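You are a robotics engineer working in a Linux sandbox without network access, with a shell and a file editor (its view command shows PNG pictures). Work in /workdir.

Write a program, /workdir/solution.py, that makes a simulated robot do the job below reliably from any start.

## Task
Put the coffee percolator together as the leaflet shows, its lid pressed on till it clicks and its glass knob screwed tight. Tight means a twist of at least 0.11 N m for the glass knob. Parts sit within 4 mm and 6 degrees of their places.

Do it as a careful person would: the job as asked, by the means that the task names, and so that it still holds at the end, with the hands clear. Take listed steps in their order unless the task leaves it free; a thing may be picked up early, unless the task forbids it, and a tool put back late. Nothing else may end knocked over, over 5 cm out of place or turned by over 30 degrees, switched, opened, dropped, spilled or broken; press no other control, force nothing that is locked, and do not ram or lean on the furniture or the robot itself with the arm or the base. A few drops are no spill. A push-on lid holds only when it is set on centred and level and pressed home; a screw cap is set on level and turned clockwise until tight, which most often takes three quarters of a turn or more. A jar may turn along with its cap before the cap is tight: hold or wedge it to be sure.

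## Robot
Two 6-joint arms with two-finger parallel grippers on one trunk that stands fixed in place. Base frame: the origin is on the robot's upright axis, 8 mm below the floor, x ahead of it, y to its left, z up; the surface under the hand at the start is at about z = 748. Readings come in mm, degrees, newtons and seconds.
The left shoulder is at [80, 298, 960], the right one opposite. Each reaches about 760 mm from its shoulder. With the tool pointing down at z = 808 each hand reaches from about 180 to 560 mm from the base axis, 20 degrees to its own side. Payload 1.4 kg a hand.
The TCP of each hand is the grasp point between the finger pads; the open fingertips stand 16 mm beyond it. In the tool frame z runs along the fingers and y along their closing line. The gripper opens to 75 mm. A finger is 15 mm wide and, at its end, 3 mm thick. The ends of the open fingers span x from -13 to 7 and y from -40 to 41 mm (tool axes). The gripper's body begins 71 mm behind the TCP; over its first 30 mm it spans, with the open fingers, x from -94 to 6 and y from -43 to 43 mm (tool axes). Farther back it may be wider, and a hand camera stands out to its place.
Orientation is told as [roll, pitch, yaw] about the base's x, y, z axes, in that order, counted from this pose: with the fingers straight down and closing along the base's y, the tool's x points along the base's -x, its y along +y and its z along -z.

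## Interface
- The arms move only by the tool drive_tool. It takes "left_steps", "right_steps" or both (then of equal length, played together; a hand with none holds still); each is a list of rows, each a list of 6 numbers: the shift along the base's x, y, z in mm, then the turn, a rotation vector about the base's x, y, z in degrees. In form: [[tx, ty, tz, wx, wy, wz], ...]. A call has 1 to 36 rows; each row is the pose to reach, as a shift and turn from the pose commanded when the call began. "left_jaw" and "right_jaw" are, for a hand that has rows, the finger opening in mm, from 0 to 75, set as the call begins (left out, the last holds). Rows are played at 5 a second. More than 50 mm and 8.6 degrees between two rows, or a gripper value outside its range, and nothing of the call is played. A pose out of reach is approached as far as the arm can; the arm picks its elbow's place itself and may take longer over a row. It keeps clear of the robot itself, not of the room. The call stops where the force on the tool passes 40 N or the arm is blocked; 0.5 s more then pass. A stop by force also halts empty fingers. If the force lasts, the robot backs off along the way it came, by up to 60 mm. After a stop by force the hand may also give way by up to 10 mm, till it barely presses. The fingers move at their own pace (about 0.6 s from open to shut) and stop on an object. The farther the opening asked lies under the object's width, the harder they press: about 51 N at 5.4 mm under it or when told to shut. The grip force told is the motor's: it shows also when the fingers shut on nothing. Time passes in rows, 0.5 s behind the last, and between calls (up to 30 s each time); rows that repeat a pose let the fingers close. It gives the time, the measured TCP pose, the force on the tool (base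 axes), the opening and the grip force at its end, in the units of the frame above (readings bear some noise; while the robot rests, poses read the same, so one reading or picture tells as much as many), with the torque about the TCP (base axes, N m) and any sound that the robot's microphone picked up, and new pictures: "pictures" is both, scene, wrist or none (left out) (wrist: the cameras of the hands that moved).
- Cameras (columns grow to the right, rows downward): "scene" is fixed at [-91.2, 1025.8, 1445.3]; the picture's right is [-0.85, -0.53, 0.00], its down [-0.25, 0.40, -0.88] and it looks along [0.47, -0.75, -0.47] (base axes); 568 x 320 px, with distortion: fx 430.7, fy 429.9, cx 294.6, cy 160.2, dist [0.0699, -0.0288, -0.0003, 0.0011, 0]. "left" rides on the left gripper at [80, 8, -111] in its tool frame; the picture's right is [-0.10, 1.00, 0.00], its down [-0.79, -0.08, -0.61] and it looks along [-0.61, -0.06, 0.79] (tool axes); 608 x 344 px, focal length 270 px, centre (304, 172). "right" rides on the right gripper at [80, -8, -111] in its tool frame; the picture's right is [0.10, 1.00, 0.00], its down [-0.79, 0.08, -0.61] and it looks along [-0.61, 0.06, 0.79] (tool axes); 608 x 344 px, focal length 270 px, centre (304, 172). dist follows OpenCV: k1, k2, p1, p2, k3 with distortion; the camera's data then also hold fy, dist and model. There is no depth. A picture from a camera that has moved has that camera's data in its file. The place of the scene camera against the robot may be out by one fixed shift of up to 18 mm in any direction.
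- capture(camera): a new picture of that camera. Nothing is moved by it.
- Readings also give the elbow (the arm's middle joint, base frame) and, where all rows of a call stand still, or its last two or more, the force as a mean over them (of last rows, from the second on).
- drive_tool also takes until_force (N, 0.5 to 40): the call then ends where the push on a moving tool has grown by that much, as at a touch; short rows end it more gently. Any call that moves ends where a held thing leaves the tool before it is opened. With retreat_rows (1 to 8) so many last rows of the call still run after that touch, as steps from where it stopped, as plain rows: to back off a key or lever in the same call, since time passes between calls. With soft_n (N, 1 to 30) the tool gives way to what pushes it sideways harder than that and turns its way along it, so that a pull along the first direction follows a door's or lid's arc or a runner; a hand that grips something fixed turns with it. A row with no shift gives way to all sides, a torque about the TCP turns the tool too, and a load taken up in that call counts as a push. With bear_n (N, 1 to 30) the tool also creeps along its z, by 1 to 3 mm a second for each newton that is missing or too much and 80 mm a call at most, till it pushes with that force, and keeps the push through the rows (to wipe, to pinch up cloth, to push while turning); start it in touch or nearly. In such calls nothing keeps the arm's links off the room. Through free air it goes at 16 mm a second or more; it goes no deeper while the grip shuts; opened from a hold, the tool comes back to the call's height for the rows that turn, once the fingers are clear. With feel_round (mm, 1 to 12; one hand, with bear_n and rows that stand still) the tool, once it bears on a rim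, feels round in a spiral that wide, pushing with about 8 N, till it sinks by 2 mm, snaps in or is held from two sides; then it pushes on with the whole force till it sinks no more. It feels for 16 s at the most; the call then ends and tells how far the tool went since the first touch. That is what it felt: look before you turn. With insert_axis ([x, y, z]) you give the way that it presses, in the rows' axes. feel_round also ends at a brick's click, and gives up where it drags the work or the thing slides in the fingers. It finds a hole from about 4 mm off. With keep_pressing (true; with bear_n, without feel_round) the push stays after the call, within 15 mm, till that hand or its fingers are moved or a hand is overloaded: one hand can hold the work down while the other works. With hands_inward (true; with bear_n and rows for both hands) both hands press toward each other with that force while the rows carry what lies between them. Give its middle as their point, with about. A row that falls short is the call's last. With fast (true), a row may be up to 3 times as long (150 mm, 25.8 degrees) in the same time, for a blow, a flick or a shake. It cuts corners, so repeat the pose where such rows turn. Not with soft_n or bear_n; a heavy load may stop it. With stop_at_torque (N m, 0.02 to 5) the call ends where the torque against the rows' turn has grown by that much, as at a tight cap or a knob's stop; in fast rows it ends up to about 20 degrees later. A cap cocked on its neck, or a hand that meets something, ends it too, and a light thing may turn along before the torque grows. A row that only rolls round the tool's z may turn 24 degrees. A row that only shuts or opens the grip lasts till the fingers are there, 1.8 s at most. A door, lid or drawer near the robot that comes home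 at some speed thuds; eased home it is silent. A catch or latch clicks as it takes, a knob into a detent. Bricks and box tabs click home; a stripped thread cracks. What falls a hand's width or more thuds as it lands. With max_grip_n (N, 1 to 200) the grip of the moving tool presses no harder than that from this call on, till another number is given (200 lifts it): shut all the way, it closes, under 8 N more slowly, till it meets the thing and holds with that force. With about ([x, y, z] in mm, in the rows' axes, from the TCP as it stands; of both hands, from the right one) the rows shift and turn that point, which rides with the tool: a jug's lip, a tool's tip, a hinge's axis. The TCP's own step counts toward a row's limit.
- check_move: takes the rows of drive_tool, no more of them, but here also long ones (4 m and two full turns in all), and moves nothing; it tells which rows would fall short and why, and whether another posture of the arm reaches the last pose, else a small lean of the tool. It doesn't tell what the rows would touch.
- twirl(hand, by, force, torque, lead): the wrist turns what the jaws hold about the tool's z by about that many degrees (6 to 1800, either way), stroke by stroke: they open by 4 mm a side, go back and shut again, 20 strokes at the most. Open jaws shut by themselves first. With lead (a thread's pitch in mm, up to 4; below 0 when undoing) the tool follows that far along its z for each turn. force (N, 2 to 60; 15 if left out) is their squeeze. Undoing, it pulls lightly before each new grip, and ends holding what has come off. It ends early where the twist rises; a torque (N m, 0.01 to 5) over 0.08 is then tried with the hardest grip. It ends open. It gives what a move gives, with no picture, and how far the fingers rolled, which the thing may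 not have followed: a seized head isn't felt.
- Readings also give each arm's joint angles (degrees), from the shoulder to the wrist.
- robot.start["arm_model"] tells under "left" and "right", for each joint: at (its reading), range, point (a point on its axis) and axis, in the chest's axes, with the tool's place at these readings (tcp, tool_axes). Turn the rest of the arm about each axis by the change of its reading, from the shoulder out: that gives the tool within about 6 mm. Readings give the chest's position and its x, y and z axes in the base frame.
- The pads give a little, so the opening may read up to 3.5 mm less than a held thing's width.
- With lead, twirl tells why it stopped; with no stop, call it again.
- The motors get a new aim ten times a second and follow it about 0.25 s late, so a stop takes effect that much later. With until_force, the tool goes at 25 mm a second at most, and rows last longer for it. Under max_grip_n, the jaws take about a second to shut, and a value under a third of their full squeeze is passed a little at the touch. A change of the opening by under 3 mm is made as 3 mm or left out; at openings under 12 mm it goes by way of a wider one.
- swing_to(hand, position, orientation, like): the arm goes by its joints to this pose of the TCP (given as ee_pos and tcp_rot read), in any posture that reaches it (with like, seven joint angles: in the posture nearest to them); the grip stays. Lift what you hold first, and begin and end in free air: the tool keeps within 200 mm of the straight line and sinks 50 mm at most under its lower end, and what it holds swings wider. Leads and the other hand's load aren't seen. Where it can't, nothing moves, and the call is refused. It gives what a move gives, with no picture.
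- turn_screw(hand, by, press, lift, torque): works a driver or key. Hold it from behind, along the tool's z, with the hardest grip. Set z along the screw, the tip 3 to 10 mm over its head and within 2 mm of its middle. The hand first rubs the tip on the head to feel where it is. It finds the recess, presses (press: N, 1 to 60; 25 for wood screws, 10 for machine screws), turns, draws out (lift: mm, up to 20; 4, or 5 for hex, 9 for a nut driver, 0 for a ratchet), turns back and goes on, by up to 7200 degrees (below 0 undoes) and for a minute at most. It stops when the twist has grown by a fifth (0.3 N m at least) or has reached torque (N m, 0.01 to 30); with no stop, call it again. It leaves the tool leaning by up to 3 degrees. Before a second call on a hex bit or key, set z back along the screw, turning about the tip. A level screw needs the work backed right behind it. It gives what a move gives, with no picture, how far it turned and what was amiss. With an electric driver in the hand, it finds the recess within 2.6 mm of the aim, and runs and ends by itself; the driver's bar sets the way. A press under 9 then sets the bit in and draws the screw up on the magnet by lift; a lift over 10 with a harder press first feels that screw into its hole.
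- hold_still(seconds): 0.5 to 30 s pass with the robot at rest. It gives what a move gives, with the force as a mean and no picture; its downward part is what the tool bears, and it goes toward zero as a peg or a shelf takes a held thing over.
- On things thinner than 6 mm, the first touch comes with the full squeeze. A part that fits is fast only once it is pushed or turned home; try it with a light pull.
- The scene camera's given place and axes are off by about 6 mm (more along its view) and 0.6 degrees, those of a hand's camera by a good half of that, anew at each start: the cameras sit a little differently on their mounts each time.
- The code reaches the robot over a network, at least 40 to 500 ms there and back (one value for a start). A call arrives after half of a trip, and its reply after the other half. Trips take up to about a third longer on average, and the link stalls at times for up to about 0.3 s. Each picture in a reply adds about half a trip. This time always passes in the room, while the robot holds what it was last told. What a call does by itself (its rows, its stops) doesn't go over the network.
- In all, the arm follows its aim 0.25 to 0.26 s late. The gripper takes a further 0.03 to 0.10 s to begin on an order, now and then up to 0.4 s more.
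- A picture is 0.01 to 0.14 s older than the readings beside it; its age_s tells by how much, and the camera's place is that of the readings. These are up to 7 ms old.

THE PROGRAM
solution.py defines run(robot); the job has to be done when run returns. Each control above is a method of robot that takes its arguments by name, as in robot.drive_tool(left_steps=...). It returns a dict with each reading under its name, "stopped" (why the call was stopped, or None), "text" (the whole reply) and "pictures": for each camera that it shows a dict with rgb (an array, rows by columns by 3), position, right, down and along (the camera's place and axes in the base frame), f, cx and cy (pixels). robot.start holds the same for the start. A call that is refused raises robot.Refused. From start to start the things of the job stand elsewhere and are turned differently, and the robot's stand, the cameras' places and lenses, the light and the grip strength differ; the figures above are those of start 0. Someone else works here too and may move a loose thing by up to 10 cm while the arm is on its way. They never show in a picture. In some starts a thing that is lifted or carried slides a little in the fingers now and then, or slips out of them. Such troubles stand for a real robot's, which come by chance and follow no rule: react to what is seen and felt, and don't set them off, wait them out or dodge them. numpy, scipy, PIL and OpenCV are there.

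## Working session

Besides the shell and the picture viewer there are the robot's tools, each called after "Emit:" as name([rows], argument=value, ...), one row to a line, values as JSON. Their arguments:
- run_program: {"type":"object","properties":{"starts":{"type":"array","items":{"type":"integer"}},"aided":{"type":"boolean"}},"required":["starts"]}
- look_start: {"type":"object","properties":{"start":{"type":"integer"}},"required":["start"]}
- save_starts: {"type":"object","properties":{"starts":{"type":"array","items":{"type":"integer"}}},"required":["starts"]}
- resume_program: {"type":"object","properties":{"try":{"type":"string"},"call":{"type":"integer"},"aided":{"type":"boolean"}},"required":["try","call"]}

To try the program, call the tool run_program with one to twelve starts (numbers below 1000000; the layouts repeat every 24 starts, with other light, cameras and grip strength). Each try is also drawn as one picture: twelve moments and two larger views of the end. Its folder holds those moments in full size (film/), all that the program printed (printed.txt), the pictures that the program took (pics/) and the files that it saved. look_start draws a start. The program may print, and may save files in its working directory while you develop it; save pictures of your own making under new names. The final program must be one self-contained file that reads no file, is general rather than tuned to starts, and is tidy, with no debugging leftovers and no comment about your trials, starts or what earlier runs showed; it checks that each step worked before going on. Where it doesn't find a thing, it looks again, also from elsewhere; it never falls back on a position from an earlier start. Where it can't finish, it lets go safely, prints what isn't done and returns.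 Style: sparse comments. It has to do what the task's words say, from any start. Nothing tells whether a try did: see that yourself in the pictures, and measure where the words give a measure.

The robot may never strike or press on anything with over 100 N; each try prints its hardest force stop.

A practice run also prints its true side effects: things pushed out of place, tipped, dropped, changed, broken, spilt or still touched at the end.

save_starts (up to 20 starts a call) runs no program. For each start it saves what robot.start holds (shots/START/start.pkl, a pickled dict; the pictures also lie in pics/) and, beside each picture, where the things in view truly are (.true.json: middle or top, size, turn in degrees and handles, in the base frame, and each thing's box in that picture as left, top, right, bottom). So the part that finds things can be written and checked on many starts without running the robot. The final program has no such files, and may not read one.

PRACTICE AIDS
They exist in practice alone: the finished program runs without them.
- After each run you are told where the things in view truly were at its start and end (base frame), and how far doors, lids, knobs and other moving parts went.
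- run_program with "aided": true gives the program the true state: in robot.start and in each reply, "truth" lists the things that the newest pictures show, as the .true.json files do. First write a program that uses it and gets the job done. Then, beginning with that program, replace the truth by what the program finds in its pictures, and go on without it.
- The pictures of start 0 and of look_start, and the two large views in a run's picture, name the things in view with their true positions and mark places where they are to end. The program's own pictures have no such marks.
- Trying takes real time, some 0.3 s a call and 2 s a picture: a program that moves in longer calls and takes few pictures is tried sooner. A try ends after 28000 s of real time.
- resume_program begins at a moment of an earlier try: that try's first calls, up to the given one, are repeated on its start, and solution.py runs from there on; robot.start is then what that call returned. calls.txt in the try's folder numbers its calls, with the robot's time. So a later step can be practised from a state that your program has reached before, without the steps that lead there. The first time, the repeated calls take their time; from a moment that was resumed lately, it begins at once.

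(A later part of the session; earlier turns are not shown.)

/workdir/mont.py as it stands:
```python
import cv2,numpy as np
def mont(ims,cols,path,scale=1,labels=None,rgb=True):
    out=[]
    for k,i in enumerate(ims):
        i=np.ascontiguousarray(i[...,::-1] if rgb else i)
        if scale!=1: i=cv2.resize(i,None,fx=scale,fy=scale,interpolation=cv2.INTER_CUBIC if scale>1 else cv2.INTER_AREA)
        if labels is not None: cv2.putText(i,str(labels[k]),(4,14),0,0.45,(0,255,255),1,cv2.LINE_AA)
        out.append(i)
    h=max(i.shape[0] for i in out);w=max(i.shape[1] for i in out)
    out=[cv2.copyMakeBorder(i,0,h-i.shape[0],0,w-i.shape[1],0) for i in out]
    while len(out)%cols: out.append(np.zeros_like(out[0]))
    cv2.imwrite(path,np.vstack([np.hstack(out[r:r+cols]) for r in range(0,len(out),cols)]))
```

Emit:
run_program(starts=[241,243,249,417,253,254,255,260,261], aided=true)

```text
start 241: the program ran to its end; ended at 653 s after 444 calls; force stops 0; side effects: none; picture: runs/046_start241/film.png
truly, at the start (base frame, mm): percolator pot middle [616.0, 92.0, 820.0], turned -77.0 degrees; pump stem middle [465.0, 58.0, 823.0], turned 141.0 degrees; stem spring middle [374.0, 140.0, 755.0], turned 149.0 degrees; coffee basket middle [509.0, 265.0, 765.0], turned 166.0 degrees; mesh filter middle [362.0, 267.0, 761.0], turned 157.0 degrees; spreader plate middle [620.0, -122.0, 752.0], turned 90.0 degrees; seal ring middle [428.0, 157.0, 749.0], turned 121.0 degrees; percolator lid middle [442.0, -160.0, 764.0], turned -169.0 degrees; glass knob middle [363.0, 51.0, 760.0], turned -9.0 degrees; cover thumb nut middle [370.0, 484.0, 751.0], turned -88.0 degrees; panel cover middle [547.0, 436.0, 776.0], turned 2.0 degrees; cover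 thumb nut middle [367.0, 559.0, 751.0], turned -88.0 degrees
truly, at the end (base frame, mm): percolator pot middle [350.0, -53.0, 820.0], turned -148.0 degrees; seal ring middle [419.0, -177.0, 766.0], turned -91.0 degrees; percolator lid middle [361.0, -46.0, 906.0], turned -152.0 degrees; glass knob middle [363.0, 51.0, 760.0], turned -9.0 degrees; rubber grommet middle [431.0, -433.0, 751.0], turned -88.0 degrees; rubber grommet middle [433.0, -485.0, 751.0], turned -88.0 degrees; burner thumb nut middle [436.0, -542.0, 751.0], turned -88.0 degrees; large burner cap middle [516.0, -418.0, 749.0], turned -88.0 degrees; panel cover middle [547.0, 436.0, 776.0], turned 2.0 degrees; large flame ring middle [514.0, -508.0, 749.0], turned -88.0 degrees; large burner head middle [518.0, -595.0, 756.0], turned -88.0 degrees; drip bowl middle [640.0, -408.0, 751.0], turned -88.0 degrees
Setback: the seal ring has slipped
Setback: the seal ring is not where it was
Setback: the seal ring is not to be seen in its place
Setback: the seal ring is not to be seen in its place
Setback: the seal ring is not to be seen in its place
Not fitted: seal ring, knob

start 243: the program ran to its end; ended at 831 s after 495 calls; force stops 0; side effects: none; picture: runs/046_start243/film.png
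truly, at the start (base frame, mm): percolator pot middle [571.0, -86.0, 812.0], turned 28.0 degrees; pump stem middle [691.0, 80.0, 816.0], turned -103.0 degrees; stem spring middle [428.0, -134.0, 747.0], turned -141.0 degrees; coffee basket middle [440.0, 206.0, 757.0], turned -12.0 degrees; mesh filter middle [410.0, 43.0, 754.0], turned -174.0 degrees; spreader plate middle [689.0, -275.0, 744.0], turned 55.0 degrees; seal ring middle [396.0, -187.0, 741.0], turned -6.0 degrees; percolator lid middle [503.0, -284.0, 756.0], turned 112.0 degrees; glass knob middle [507.0, 98.0, 753.0], turned -95.0 degrees; cover thumb nut middle [466.0, 354.0, 743.0], turned -94.0 degrees
truly, at the end (base frame, mm): percolator pot middle [508.0, -23.0, 812.0], turned 17.0 degrees; seal ring middle [495.0, -27.0, 903.0], turned 11.0 degrees; percolator lid middle [495.0, -27.0, 898.0], turned 134.0 degrees; glass knob middle [495.0, -27.0, 923.0], turned -115.0 degrees; rubber grommet middle [420.0, -563.0, 744.0], turned -94.0 degrees; rubber grommet middle [416.0, -615.0, 744.0], turned -94.0 degrees; large burner cap middle [506.0, -559.0, 741.0], turned -94.0 degrees; panel cover middle [636.0, 286.0, 769.0], turned -4.0 degrees; burner thumb nut middle [412.0, -672.0, 743.0], turned -94.0 degrees
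The percolator is assembled.

start 249: the program ran to its end; ended at 349 s after 229 calls; force stops 0; side effects: none; picture: runs/046_start249/film.png
truly, at the start (base frame, mm): percolator pot middle [510.0, 354.0, 810.0], turned -111.0 degrees; pump stem middle [302.0, 414.0, 813.0], turned 25.0 degrees; stem spring middle [526.0, 534.0, 745.0], turned 138.0 degrees; coffee basket middle [344.0, 156.0, 755.0], turned -61.0 degrees; mesh filter middle [223.0, 319.0, 751.0], turned -42.0 degrees; spreader plate middle [643.0, 252.0, 742.0], turned 129.0 degrees; seal ring middle [356.0, 286.0, 739.0], turned 46.0 degrees; percolator lid middle [543.0, 33.0, 754.0], turned -149.0 degrees; glass knob middle [420.0, 93.0, 750.0], turned -63.0 degrees; panel cover middle [245.0, 578.0, 766.0], turned 43.0 degrees; cover thumb nut middle [79.0, 499.0, 741.0], turned -47.0 degrees; rubber grommet middle [726.0, -154.0, 741.0], turned -47.0 degrees; rubber grommet middle [761.0, -192.0, 741.0], turned -47.0 degrees; burner thumb nut middle [800.0, -234.0, 741.0], turned -47.0 degrees
truly, at the end (base frame, mm): percolator pot middle [473.0, 201.0, 810.0], turned 179.0 degrees; pump stem middle [484.0, 202.0, 817.0], turned -62.0 degrees; coffee basket middle [484.0, 202.0, 845.0], turned -35.0 degrees; mesh filter middle [223.0, 319.0, 751.0], turned -42.0 degrees; spreader plate middle [643.0, 252.0, 742.0], turned 129.0 degrees; seal ring middle [356.0, 286.0, 739.0], turned 46.0 degrees; percolator lid middle [543.0, 33.0, 754.0], turned -149.0 degrees; glass knob middle [420.0, 93.0, 750.0], turned -63.0 degrees; panel cover middle [245.0, 578.0, 766.0], turned 43.0 degrees; cover thumb nut middle [79.0, 499.0, 741.0], turned -47.0 degrees
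Setback: the filter is out of reach
Setback: the filter is out of reach
Setback: the filter is out of reach
Setback: the filter is out of reach
Setback: the filter is out of reach
Not fitted: filter, plate, lid, seal ring, knob

start 417: the program ran to its end; ended at 778 s after 505 calls; force stops 0; side effects: none; picture: runs/046_start417/film.png
truly, at the start (base frame, mm): percolator pot middle [647.0, 208.0, 815.0], turned -111.0 degrees; pump stem middle [439.0, 268.0, 819.0], turned 25.0 degrees; stem spring middle [663.0, 388.0, 750.0], turned 138.0 degrees; coffee basket middle [481.0, 10.0, 760.0], turned -61.0 degrees; mesh filter middle [359.0, 173.0, 757.0], turned -42.0 degrees; spreader plate middle [780.0, 106.0, 747.0], turned 129.0 degrees; seal ring middle [492.0, 140.0, 744.0], turned 46.0 degrees; percolator lid middle [680.0, -113.0, 759.0], turned -149.0 degrees; glass knob middle [556.0, -53.0, 756.0], turned -63.0 degrees; cover thumb nut middle [216.0, 353.0, 746.0], turned -47.0 degrees; panel cover middle [381.0, 432.0, 772.0], turned 43.0 degrees; cover thumb nut middle [165.0, 407.0, 746.0], turned -47.0 degrees; fuse panel middle [227.0, 589.0, 791.0], turned -47.0 degrees
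truly, at the end (base frame, mm): percolator pot middle [537.0, 295.0, 815.0], turned -152.0 degrees; seal ring middle [549.0, 301.0, 906.0], turned 70.0 degrees; percolator lid middle [548.0, 301.0, 901.0], turned -55.0 degrees; glass knob middle [548.0, 301.0, 926.0], turned -28.0 degrees; cover thumb nut middle [216.0, 353.0, 746.0], turned -47.0 degrees; panel cover middle [381.0, 432.0, 772.0], turned 43.0 degrees; cover thumb nut middle [165.0, 407.0, 746.0], turned -47.0 degrees; fuse panel middle [227.0, 589.0, 791.0], turned -47.0 degrees; spares holder middle [32.0, 557.0, 749.0], turned -47.0 degrees
Setback: the seal ring is not where it was
The percolator is assembled.

start 253: the program ran to its end; ended at 863 s after 460 calls; force stops 0; side effects: none; picture: runs/046_start253/film.png
truly, at the start (base frame, mm): percolator pot middle [548.0, 11.0, 806.0], turned -33.0 degrees; pump stem middle [580.0, 185.0, 810.0], turned 112.0 degrees; stem spring middle [281.0, 76.0, 741.0], turned 53.0 degrees; coffee basket middle [423.0, 222.0, 751.0], turned 94.0 degrees; mesh filter middle [275.0, 324.0, 748.0], turned 172.0 degrees; spreader plate middle [559.0, -160.0, 738.0], turned 15.0 degrees; seal ring middle [285.0, -35.0, 735.0], turned -144.0 degrees; percolator lid middle [385.0, -191.0, 750.0], turned -3.0 degrees; glass knob middle [390.0, 25.0, 747.0], turned -43.0 degrees; cover thumb nut middle [335.0, 438.0, 737.0], turned -91.0 degrees; panel cover middle [509.0, 379.0, 763.0], turned -1.0 degrees; cover thumb nut middle [337.0, 513.0, 737.0], turned -91.0 degrees
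truly, at the end (base frame, mm): percolator pot middle [462.0, -57.0, 806.0], turned -5.0 degrees; seal ring middle [449.0, -57.0, 897.0], turned -177.0 degrees; percolator lid middle [449.0, -56.0, 892.0], turned 7.0 degrees; glass knob middle [449.0, -56.0, 917.0], turned -32.0 degrees; cover thumb nut middle [335.0, 438.0, 737.0], turned -91.0 degrees; rubber grommet middle [337.0, -481.0, 738.0], turned -91.0 degrees; rubber grommet middle [335.0, -533.0, 738.0], turned -91.0 degrees; large burner cap middle [422.0, -472.0, 735.0], turned -91.0 degrees; panel cover middle [509.0, 379.0, 763.0], turned -1.0 degrees; burner thumb nut middle [334.0, -590.0, 737.0], turned -91.0 degrees; large flame ring middle [415.0, -561.0, 736.0], turned -91.0 degrees; drip bowl middle [547.0, -470.0, 737.0], turned -91.0 degrees; large burner head middle [412.0, -649.0, 742.0], turned -91.0 degrees; fuse panel middle [509.0, 599.0, 782.0], turned -91.0 degrees; pan support middle [543.0, -619.0, 763.0], turned -91.0 degrees
The percolator is assembled.

start 254: the program ran to its end; ended at 460 s after 306 calls; force stops 0; side effects: none; picture: runs/046_start254/film.png
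truly, at the start (base frame, mm): percolator pot middle [655.0, -105.0, 819.0], turned -146.0 degrees; pump stem middle [632.0, 183.0, 822.0], turned -129.0 degrees; stem spring middle [450.0, -8.0, 754.0], turned 154.0 degrees; coffee basket middle [550.0, 55.0, 764.0], turned -86.0 degrees; mesh filter middle [431.0, 200.0, 760.0], turned -97.0 degrees; spreader plate middle [673.0, -287.0, 751.0], turned -167.0 degrees; seal ring middle [424.0, -101.0, 748.0], turned 87.0 degrees; percolator lid middle [441.0, -235.0, 763.0], turned 60.0 degrees; glass knob middle [408.0, 98.0, 759.0], turned 173.0 degrees; cover thumb nut middle [437.0, 361.0, 750.0], turned -88.0 degrees; cover thumb nut middle [435.0, 436.0, 750.0], turned -88.0 degrees; panel cover middle [614.0, 312.0, 775.0], turned 2.0 degrees
truly, at the end (base frame, mm): percolator pot middle [517.0, -109.0, 819.0], turned -122.0 degrees; pump stem middle [524.0, -99.0, 826.0], turned -176.0 degrees; stem spring middle [445.0, -15.0, 751.0], turned 137.0 degrees; coffee basket middle [550.0, 55.0, 764.0], turned -86.0 degrees; mesh filter middle [431.0, 200.0, 760.0], turned -97.0 degrees; spreader plate middle [673.0, -287.0, 751.0], turned -167.0 degrees; seal ring middle [424.0, -101.0, 748.0], turned 87.0 degrees; percolator lid middle [441.0, -235.0, 763.0], turned 60.0 degrees; glass knob middle [408.0, 98.0, 759.0], turned 173.0 degrees; cover thumb nut middle [437.0, 361.0, 750.0], turned -88.0 degrees; cover thumb nut middle [435.0, 436.0, 750.0], turned -88.0 degrees; rubber grommet middle [496.0, -556.0, 750.0], turned -88.0 degrees; panel cover middle [614.0, 312.0, 775.0], turned 2.0 degrees; spares holder middle [432.0, 636.0, 753.0], turned -88.0 degrees; rubber grommet middle [498.0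, -608.0, 750.0], turned -88.0 degrees; fuse panel middle [601.0, 532.0, 795.0], turned -88.0 degrees
Setback: a pose is out of reach
Setback: the spring is not where it was
Setback: the spring was not found
Setback: the spring was not found
Setback: the spring is not where it was
Not fitted: spring, basket, filter, plate, lid, seal ring, knob

start 255: the program ran to its end; ended at 798 s after 529 calls; force stops 0; side effects: none; picture: runs/046_start255/film.png
truly, at the start (base frame, mm): percolator pot middle [658.0, -61.0, 824.0], turned -138.0 degrees; pump stem middle [709.0, 184.0, 828.0], turned -50.0 degrees; stem spring middle [403.0, 17.0, 759.0], turned 116.0 degrees; coffee basket middle [592.0, 111.0, 769.0], turned 110.0 degrees; mesh filter middle [441.0, 190.0, 766.0], turned -57.0 degrees; spreader plate middle [712.0, -240.0, 756.0], turned 171.0 degrees; seal ring middle [493.0, -31.0, 753.0], turned 178.0 degrees; percolator lid middle [534.0, -262.0, 768.0], turned 80.0 degrees; glass knob middle [453.0, -154.0, 765.0], turned -86.0 degrees; cover thumb nut middle [426.0, 456.0, 755.0], turned -86.0 degrees; cover thumb nut middle [431.0, 381.0, 755.0], turned -86.0 degrees; spares holder middle [417.0, 655.0, 758.0], turned -86.0 degrees; rubber grommet middle [519.0, -534.0, 756.0], turned -86.0 degrees; fuse panel middle [589.0, 557.0, 800.0], turned -86.0 degrees; panel cover middle [609.0, 338.0, 781.0], turned 4.0 degrees; large burner cap middle [603.0, -517.0, 753.0], turned -86.0 degrees
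truly, at the end (base frame, mm): percolator pot middle [474.0, 57.0, 824.0], turned -69.0 degrees; seal ring middle [469.0, 68.0, 915.0], turned 155.0 degrees; percolator lid middle [469.0, 69.0, 910.0], turned 106.0 degrees; glass knob middle [469.0, 69.0, 935.0], turned -112.0 degrees; cover thumb nut middle [431.0, 381.0, 755.0], turned -86.0 degrees; cover thumb nut middle [426.0, 456.0, 755.0], turned -86.0 degrees; rubber grommet middle [519.0, -534.0, 756.0], turned -86.0 degrees; panel cover middle [609.0, 338.0, 781.0], turned 4.0 degrees; rubber grommet middle [523.0, -586.0, 756.0], turned -86.0 degrees; spares holder middle [417.0, 655.0, 758.0], turned -86.0 degrees; large burner cap middle [603.0, -517.0, 753.0], turned -86.0 degrees; fuse panel middle [589.0, 557.0, 800.0], turned -86.0 degrees
Setback: the lid is not where it was
The percolator is assembled.

start 260: the program ran to its end; ended at 724 s after 468 calls; force stops 0; side effects: none; picture: runs/046_start260/film.png
truly, at the start (base frame, mm): percolator pot middle [691.0, -93.0, 808.0], turned -14.0 degrees; pump stem middle [715.0, 56.0, 811.0], turned 97.0 degrees; stem spring middle [501.0, -142.0, 743.0], turned 174.0 degrees; coffee basket middle [558.0, 67.0, 753.0], turned 137.0 degrees; mesh filter middle [435.0, 67.0, 749.0], turned -2.0 degrees; spreader plate middle [694.0, -269.0, 740.0], turned 15.0 degrees; seal ring middle [402.0, -152.0, 737.0], turned -66.0 degrees; percolator lid middle [492.0, -340.0, 752.0], turned -136.0 degrees; glass knob middle [561.0, -215.0, 748.0], turned 161.0 degrees; rubber grommet middle [480.0, -580.0, 739.0], turned -91.0 degrees; rubber grommet middle [479.0, -632.0, 739.0], turned -91.0 degrees; burner thumb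 nut middle [478.0, -689.0, 739.0], turned -91.0 degrees; cover thumb nut middle [474.0, 339.0, 739.0], turned -91.0 degrees
truly, at the end (base frame, mm): percolator pot middle [513.0, -57.0, 808.0], turned -31.0 degrees; seal ring middle [502.0, -51.0, 899.0], turned -56.0 degrees; percolator lid middle [502.0, -51.0, 894.0], turned -114.0 degrees; glass knob middle [502.0, -51.0, 918.0], turned 168.0 degrees; rubber grommet middle [480.0, -580.0, 739.0], turned -91.0 degrees; rubber grommet middle [479.0, -632.0, 739.0], turned -91.0 degrees; panel cover middle [648.0, 281.0, 764.0], turned -1.0 degrees; large burner cap middle [566.0, -570.0, 737.0], turned -91.0 degrees
The percolator is assembled.

start 261: the program ran to its end; ended at 599 s after 329 calls; force stops 0; side effects: none; picture: runs/046_start261/film.png
truly, at the start (base frame, mm): percolator pot middle [535.0, -40.0, 809.0], turned -89.0 degrees; pump stem middle [656.0, 151.0, 813.0], turned -46.0 degrees; stem spring middle [692.0, 9.0, 744.0], turned 110.0 degrees; coffee basket middle [538.0, 188.0, 754.0], turned 77.0 degrees; mesh filter middle [380.0, 181.0, 751.0], turned 164.0 degrees; spreader plate middle [582.0, -230.0, 741.0], turned 2.0 degrees; seal ring middle [698.0, -120.0, 738.0], turned -27.0 degrees; percolator lid middle [419.0, -253.0, 753.0], turned 165.0 degrees; glass knob middle [392.0, -102.0, 750.0], turned -79.0 degrees; cover thumb nut middle [436.0, 457.0, 740.0], turned -93.0 degrees; cover thumb nut middle [433.0, 382.0, 740.0], turned -93.0 degrees; spares holder middle [450.0, 656.0, 744.0], turned -93.0 degrees; fuse panel middle [610.0, 539.0, 785.0], turned -93.0 degrees; panel cover middle [605.0, 319.0, 766.0], turned -3.0 degrees
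truly, at the end (base frame, mm): percolator pot middle [400.0, 39.0, 809.0], turned -62.0 degrees; pump stem middle [393.0, 50.0, 817.0], turned -71.0 degrees; coffee basket middle [393.0, 50.0, 825.0], turned 54.0 degrees; mesh filter middle [380.0, 181.0, 751.0], turned 164.0 degrees; spreader plate middle [582.0, -230.0, 741.0], turned 2.0 degrees; seal ring middle [698.0, -120.0, 738.0], turned -27.0 degrees; percolator lid middle [419.0, -253.0, 753.0], turned 165.0 degrees; glass knob middle [392.0, -102.0, 750.0], turned -79.0 degrees; rubber grommet middle [416.0, -537.0, 741.0], turned -93.0 degrees; rubber grommet middle [414.0, -589.0, 741.0], turned -93.0 degrees; large burner cap middle [501.0, -530.0, 738.0], turned -93.0 degrees; panel cover middle [605.0, 319.0, 766.0], turned -3.0 degrees; burner thumb nut middle [411.0, -646.0, 740.0], turned -93.0 degrees; large flame ring middle [492.0, -619.0, 739.0], turned -93.0 degrees; spares holder middle [450.0, 656.0, 744.0], turned -93.0 degrees
Setback: the pot is not where it was
Setback: the basket is not to be seen in its place
Setback: the basket is not to be seen in its place
Setback: the basket is not to be seen in its place
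Setback: the basket is not to be seen in its place
Setback: the basket is not to be seen in its place
Not fitted: basket, filter, plate, lid, seal ring, knob
```

```bash
cd /workdir; ./L 046_start261 | sed -n '1,200p' | grep -v "^  find" | head -75
```

```text
table 731.98 handle 273 ([535.0,-40.0,809.0],[734.0,884.0],yaw,-89.0,tilt,0)
== ck 28 pot 44.6
rearrange? pot 158.03 0.3
pot right cost 0.3 pitch 39.0 h 128 t 44.6
#1 pick [(.28,411)] [2.92 -2.37 1.43] [27.93 23.51 -41.85]
SETBACK the pot is not where it was
table 732.07 handle 273 ([560.0,11.0,809.0],[734.0,884.0],yaw,-88.0,tilt,0)
== ck 56 pot 108.0
rearrange? pot 416.22 0.3
pot left cost 0.3 pitch 39.0 h 128 t 108.0
#2 pick [(.79,407)] [1.17 -0.17 2.42] [27.96 -23.8 -39.26]
#3 pick [(.78,407 .76,368)] [1.6 0.21 2.19] [0.46 0.86 -0.27]
 grip 3.8 54.1
 stand 48.99 [400. 50. 746.07] 25.52 2
#4 confirm [(.77,403)] [-1.1 0.32 2.12] ([400.0,39.0,809.0],[734.0,884.0],yaw,-62.0,tilt,0)
== ck 73 stem 150.9
stem left cost 0.07 pitch 39.0 h 128 t 150.9
#5 pick [(.74,116)] [2.17 1.78 2.46] [36.64 -7.01 -39.99]
#6 pick [(.74,116 .77,152)] [2.26 2.54 2.41] [0.64 1.46 0.56]
 grip 6.9 44.8
== ck 82 over pot 173.7
#7#8 held stem [-1.5 1. 174. ] t0.3 [(.86,116 .85,299 .79,140)] T[-0.8 1.3 174. ] t0 
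== ck 92 settle 187.5
#9#10 seat stem [-1.3 0.7 4. ] t0.2 [(.71,137 .77,28)] T[-0.8 1.3 4. ] t0 
 grip 6.5 49.8
#11#12 seat stem [-0.4 -0.4 4.3] t0.1 [(.73,145 .81,28)] T[0.2 -0.7 4. ] t0 
== ck 112 spring 217.7
spring left cost 36.25 pitch 49.5 h 9 t 217.7
 lying 0.32 0.34 152.73 ([692.0,9.0,744.0],[734.0,754.0],yaw,110.0,tilt,0)
#13 pick [(.61,53)] [3.04 2.63 3.08] [40.51 -14.67 -31.01]
#14 pick [(.5,68)] [2.04 2.6 3.43] [-0.77 -0.16 0.14]
 grip 14.5 10.1
== ck 126 over pot 245.8
#15#16 held spri [-1.1 1.2 185.5] t0.7 [(.75,284 .56,38 .8,383 .77,14)] T[-0.8 1.3 191. ] t1 T[0.2 -0.7 4. ] t0
#17#18 held spri [-1.9 -0. 165.3] t0.7 [(.77,389 .54,43 .8,374 .8,19)] T[0.2 -0.7 175. ] t0 T[0.2 -0.7 4. ] t0
#19#20 held spri [-1.3 1. 166.2] t0.9 [(.78,364 .45,50 .8,379 .71,23)] T[2.2 -1.7 180. ] t1 T[0.2 -0.7 4. ] t0
#21#22 held spri [-0.7 0.8 165. ] t1.1 [(.78,312 .44,71 .79,375 .76,31)] T[3.2 -2.7 183. ] t2 T[0.2 -0.7 4. ] t0
#23#24 held spri [-1.5 -0.8 167.9] t0.2 [(.79,276 .41,71 .79,385 .83,30)] T[4.2 -4.7 186. ] t2 T[0.2 -0.7 4. ] t0
#25#26 held spri [1. 0. 168.6] t0.4 [(.77,276 .38,71 .78,384 .59,30)] T[5.2 -3.7 187. ] t2 T[0.2 -0.7 4. ] t0
#27#28 held spri [-2.7 -0.4 146.8] t0.7 [(.76,378 .37,71 .8,375 .62,32)] T[3.2 -3.7 167. ] t1 T[0.2 -0.7 4. ] t0
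 ! 157 heard: thud
== ck 157 settle 277.7
#29#30 seat stem [-0.3 -0.9 4.5] t0.2 [(.66,143 .75,28)] T[1.2 -1.7 4. ] t0 
== ck 163 basket 286.9
basket left cost 0.0 pitch 24.0 h 18 t 286.9
#31 pick [(.58,442)] [2.08 1.36 2. ] [23.72 -4.4 -48.2 ]
#32 pick [(.58,438 .61,438)] [2.43 1.59 1.61] [1.23 0.43 -1.11]
 grip 14.1 32.1
== ck 177 over pot 313.0
#33#34 held bask [-1.1 2. 183.5] t0.5 [(.77,151 .71,381 .82,294 .83,197)] T[-0.8 2.3 184. ] t0 T[1.2 -1.7 4. ] t0
#35#36 held bask [-1.3 -1. 167.2] t0.6 [(.76,203 .7,381 .82,276 .84,193)] T[-0.8 -0.7 168. ] t0 T[1.2 -1.7 4. ] t0
#37#38 held bask [0.3 -0.9 166.2] t0.2 [(.75,199 .71,381 .83,276 .82,193)] T[0.2 -0.7 167. ] t0 T[1.2 -1.7 4. ] t0
#39#40 held bask [-1.7 0.5 152.2] t1.9 [(.76,265 .67,383 .84,276 .81,190)] T[-0.8 0.3 151. ] t2 T[0.2 -0.7 4. ] t1
== ck 198 settle 337.0
#41#42 seat bask [-2.4 0.3 87.6] t0.3 [(.42,300 .44,89)] T[-0.8 -0.7 70. ] t0 
#43#44 seat bask [-1. -1.5 91.9] t3.5 [(.37,362 .43,102)] T[-0.8 -0.7 70. ] t0 
#45#46 seat bask [0.9 -1.8 114.1] t3.2 [(.37,429 .57,196)] T[-0.8 -0.7 70. ] t0 
#47#48 seat bask [0.1 -1.6 117. ] t2.3 [(.41,426 .47,200)] T[-0.8 -0.7 70. ] t0 
#49#50 seat bask [-1.3 2.1 124.7] t8.5 [(.39,455 .4,199)] T[-0.8 -0.7 70. ] t0 
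SETBACK the basket is not to be seen in its place
table 732.76 handle 297 ([400.0,39.0,809.0],[734.0,884.0],yaw,-62.0,tilt,0)
== ck 229 basket 389.7
== ck 229 settle 389.7
#51#52 seat bask [0.5 -0.3 89.1] t0.3 [(.39,324 .43,92)] T[-0.8 -0.7 70. ] t0 
#53#54 seat bask [-2.5 -1.9 70.7] t6.6 [(.55,266 .91,44)] T[-0.8 -0.7 70. ] t0 
#55#56 seat bask [0.2 -0.9 115.1] t5.4 [(.35,408 .52,196)] T[-0.8 -0.7 70. ] t0 
#57#58 seat bask [-0.8 -3.1 116.8] t3.7 [(.38,426 .57,199)] T[-0.8 -0.7 70. ] t0 
#59#60 seat bask [-2.4 1.4 124.8] t5.0 [(.4,440 .41,202)] T[-0.8 -0.7 70. ] t0 
SETBACK the basket is not to be seen in its place
table 733.34 handle 300 ([400.0,39.0,809.0],[734.0,884.0],yaw,-62.0,tilt,0)
== ck 260 basket 452.1
== ck 260 settle 452.1
#61#62 seat bask [-0.6 -0.9 89.4] t0.7 [(.4,330 .46,93)] T[-0.8 -0.7 70. ] t0 
#63#64 seat bask [-3.1 -2.9 71.7] t7.4 [(.5,268 .9,46)] T[-0.8 -0.7 70. ] t0 
#65#66 seat bask [-1.3 -3.7 115.4] t4.1 [(.36,424 .61,197)] T[-0.8 -0.7 70. ] t0 
```

```bash
cd /workdir && ./L 046_start254 | grep -v "^  find [^s]" | grep -v "find s[te]" | head -70
```

```text
table 742.69 handle 216 ([655.0,-105.0,819.0],[744.0,894.0],yaw,-146.0,tilt,0)
== ck 28 pot 37.6
rearrange? pot 401.77 0.99
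pot right cost 0.99 pitch 45.0 h 128 t 37.6
#1 pick [(.79,412)] [-0.57 -1.03 4.29] [38.58 4.35 -31.88]
#2 pick [(.8,412 .55,370)] [-0.56 -1.29 4.46] [0.95 -1.03 1.12]
 grip 4.2 58.7
 stand 96.03 [540. -90. 756.69] 17.99 1
#3 confirm [(.76,413)] [-0.32 -3.68 2.94] ([532.0,-104.0,819.0],[744.0,894.0],yaw,-122.0,tilt,0)
== ck 43 stem 75.9
rearrange? stem 1050.45 0.07
stem left cost 0.07 pitch 39.0 h 128 t 75.9
#4 pick [(.79,118)] [0.61 -0.13 3.08] [34.31 -6.95 -39.74]
#5 pick [(.78,118 .81,149)] [0.74 0.39 3.2 ] [-0.64 0.62 -0.03]
 grip 7.0 50.3
 stand 8.15 [400. 20. 756.69] -27.71 3
#6 confirm [(.75,111)] [0.03 0.35 1.75] ([397.0,20.0,822.0],[744.0,901.0],yaw,-156.0,tilt,0)
stem right cost 1.44 pitch 45.0 h 128 t 103.9
#7 pick [(.74,118)] [-2.09 0. 3.02] [28.29 26.93 -35.48]
#8 pick [(.73,119 .77,149)] [-1.63 0.37 3.05] [0.43 0.41 0.74]
 grip 6.9 50.2
== ck 68 over pot 128.2
#9#10 held stem [-4.2 1.8 169.5] t0.8 [(.77,112 .7,297 .71,141)] T[-4. 0.7 167. ] t1 
== ck 79 settle 140.0
#11#12 seat stem [-0.2 -1.8 4.1] t0.1 [(.74,54 .71,28)] T[-0. -1.3 4. ] t1 
 grip 6.4 50.8
#13#14 seat stem [-0.3 -0.6 4.7] t0.0 [(.69,60 .73,28)] T[-0. -0.3 4. ] t0 
== ck 101 spring 167.9
spring right cost 0.35 pitch 27.0 h 9 t 167.9
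 lying 0.32 0.43 36.59 ([450.0,-8.0,754.0],[744.0,764.0],yaw,154.0,tilt,0)
#15 pick [(.74,49)] [1.55 0.69 2.76] [22.58 15.52 -46.4 ]
#16 pick [(.61,70)] [1.39 -0.2 2.67] [-0.91 -1.74 -0.53]
#17 pick [(.62,67)] [1.47 -0.1 2.24] [0.14 -0.04 -0.35]
 grip 13.2 15.5
== ck 113 over pot 193.2
#18#19 held spri [1.2 0.7 186.7] t1.4 [(.62,273 .57,35 .77,378 .73,16)] T[-2. -0.3 190. ] t1 T[-0. -0.3 4. ] t0
#20#21 held spri [0.6 -0.7 166.5] t1.7 [(.81,367 .57,38 .75,374 .53,17)] T[-3. -1.3 171. ] t2 T[-0. -0.3 4. ] t0
#22#23 held spri [-2.6 -1.5 174.8] t1.9 [(.8,351 .76,33 .75,380 .83,13)] T[-3. -1.3 175. ] t1 T[-0. -0.3 4. ] t0
#24#25 held spri [1. -0.4 167.6] t5.5 [(.81,354 .79,35 .75,378 .72,15)] T[-0. -0.3 168. ] t2 T[-0. -0.3 4. ] t0
#26#27 held spri [-3.3 -1.5 161. ] t0.8 [(.78,374 .83,35 .74,367 .85,14)] T[-3. -1.3 160. ] t7 T[-0. -0.3 4. ] t0
#28#29 held spri [-4.1 -1.9 161.2] t0.8 [(.77,373 .85,34 .74,368 .77,13)] T[-4. -2.3 160. ] t7 T[-0. -0.3 4. ] t0
#30#31 held spri [-3.5 -2.1 160.7] t1.0 [(.78,374 .83,34 .75,367 .85,14)] T[-4. -2.3 160. ] t5 T[-0. -0.3 4. ] t0
#32#33 held spri [-4.3 -2.5 166.3] t1.4 [(.79,372 .8,34 .75,377 .69,15)] T[-4. -2.3 166. ] t5 T[-0. -0.3 4. ] t0
#34#35 held spri [-32.3 -15.9 126.3] t8.5 [(.7,404 .62,17 .72,344)] T[-28. -14.3 129. ] t23 T[-0. -0.3 4. ] t0
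SETBACK a pose is out of reach
table 742.73 handle 240 ([517.0,-109.0,819.0],[744.0,894.0],yaw,-122.0,tilt,0)
== ck 224 spring 313.3
spring right cost 0.58 pitch 27.0 h 9 t 313.3
 lying 0.35 0.33 48.67 ([445.0,-15.0,751.0],[741.0,760.0],yaw,137.0,tilt,90)
#36 pick [(.52,50)] [-0.23 -1.55 0.81] [16.81 17.56 -46.65]
#37 pick [(.27,67)] [3.6 0.03 0.13] [3.54 2.65 -1.51]
SETBACK the spring is not where it was
table 742.88 handle 240 ([517.0,-109.0,819.0],[744.0,894.0],yaw,-122.0,tilt,0)
== ck 255 spring 367.5
SETBACK the spring was not found
table 742.81 handle 240 ([517.0,-109.0,819.0],[744.0,894.0],yaw,-122.0,tilt,0)
== ck 279 spring 404.2
SETBACK the spring was not found
table 742.77 handle 240 ([517.0,-109.0,819.0],[744.0,894.0],yaw,-122.0,tilt,0)
== ck 303 spring 443.4
spring right cost 0.58 pitch 27.0 h 9 t 443.4
 lying 0.41 0.37 50.99 ([445.0,-15.0,751.0],[741.0,760.0],yaw,137.0,tilt,90)
#38 pick [(.43,50)] [-0.88 -1.21 1.45] [17.37 18.57 -45.82]
SETBACK the spring is not where it was
END [stem] 460.1 306
```

```bash
cd /workdir && cat dev/sh.py; python3 dev/sh.py 046_start261 13-28 z; cp pics/m.png pics/m1.png; python3 dev/sh.py 046_start254 18-35 z;  cp pics/m.png pics/m2.png
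```

```text
import sys,glob,cv2;sys.path.insert(0,'/workdir')
from mont import mont
d=sorted(glob.glob('/workdir/runs/'+sys.argv[1]))[-1]
ids=[]
for a in sys.argv[2].split(','):
    b=a.split('-');ids+=range(int(b[0]),int(b[-1])+1)
F=[f for i in ids for f in glob.glob(d+'/my/%03d_*'%i)]
mode=sys.argv[3] if len(sys.argv)>3 else 'c'
ims=[cv2.imread(f) for f in F];lab=[f.split('/')[-1][:-4] for f in F]
if mode=='f': mont(ims,2,'/workdir/pics/m.png',.5,lab,False)
elif mode=='z': mont([i[208:,348:868] for i in ims],min(3,len(ims)),'/workdir/pics/m.png',1,lab,False)
else: mont([i[168:,348:868] for i in ims],min(5,len(ims)),'/workdir/pics/m.png',.6,lab,False)
```

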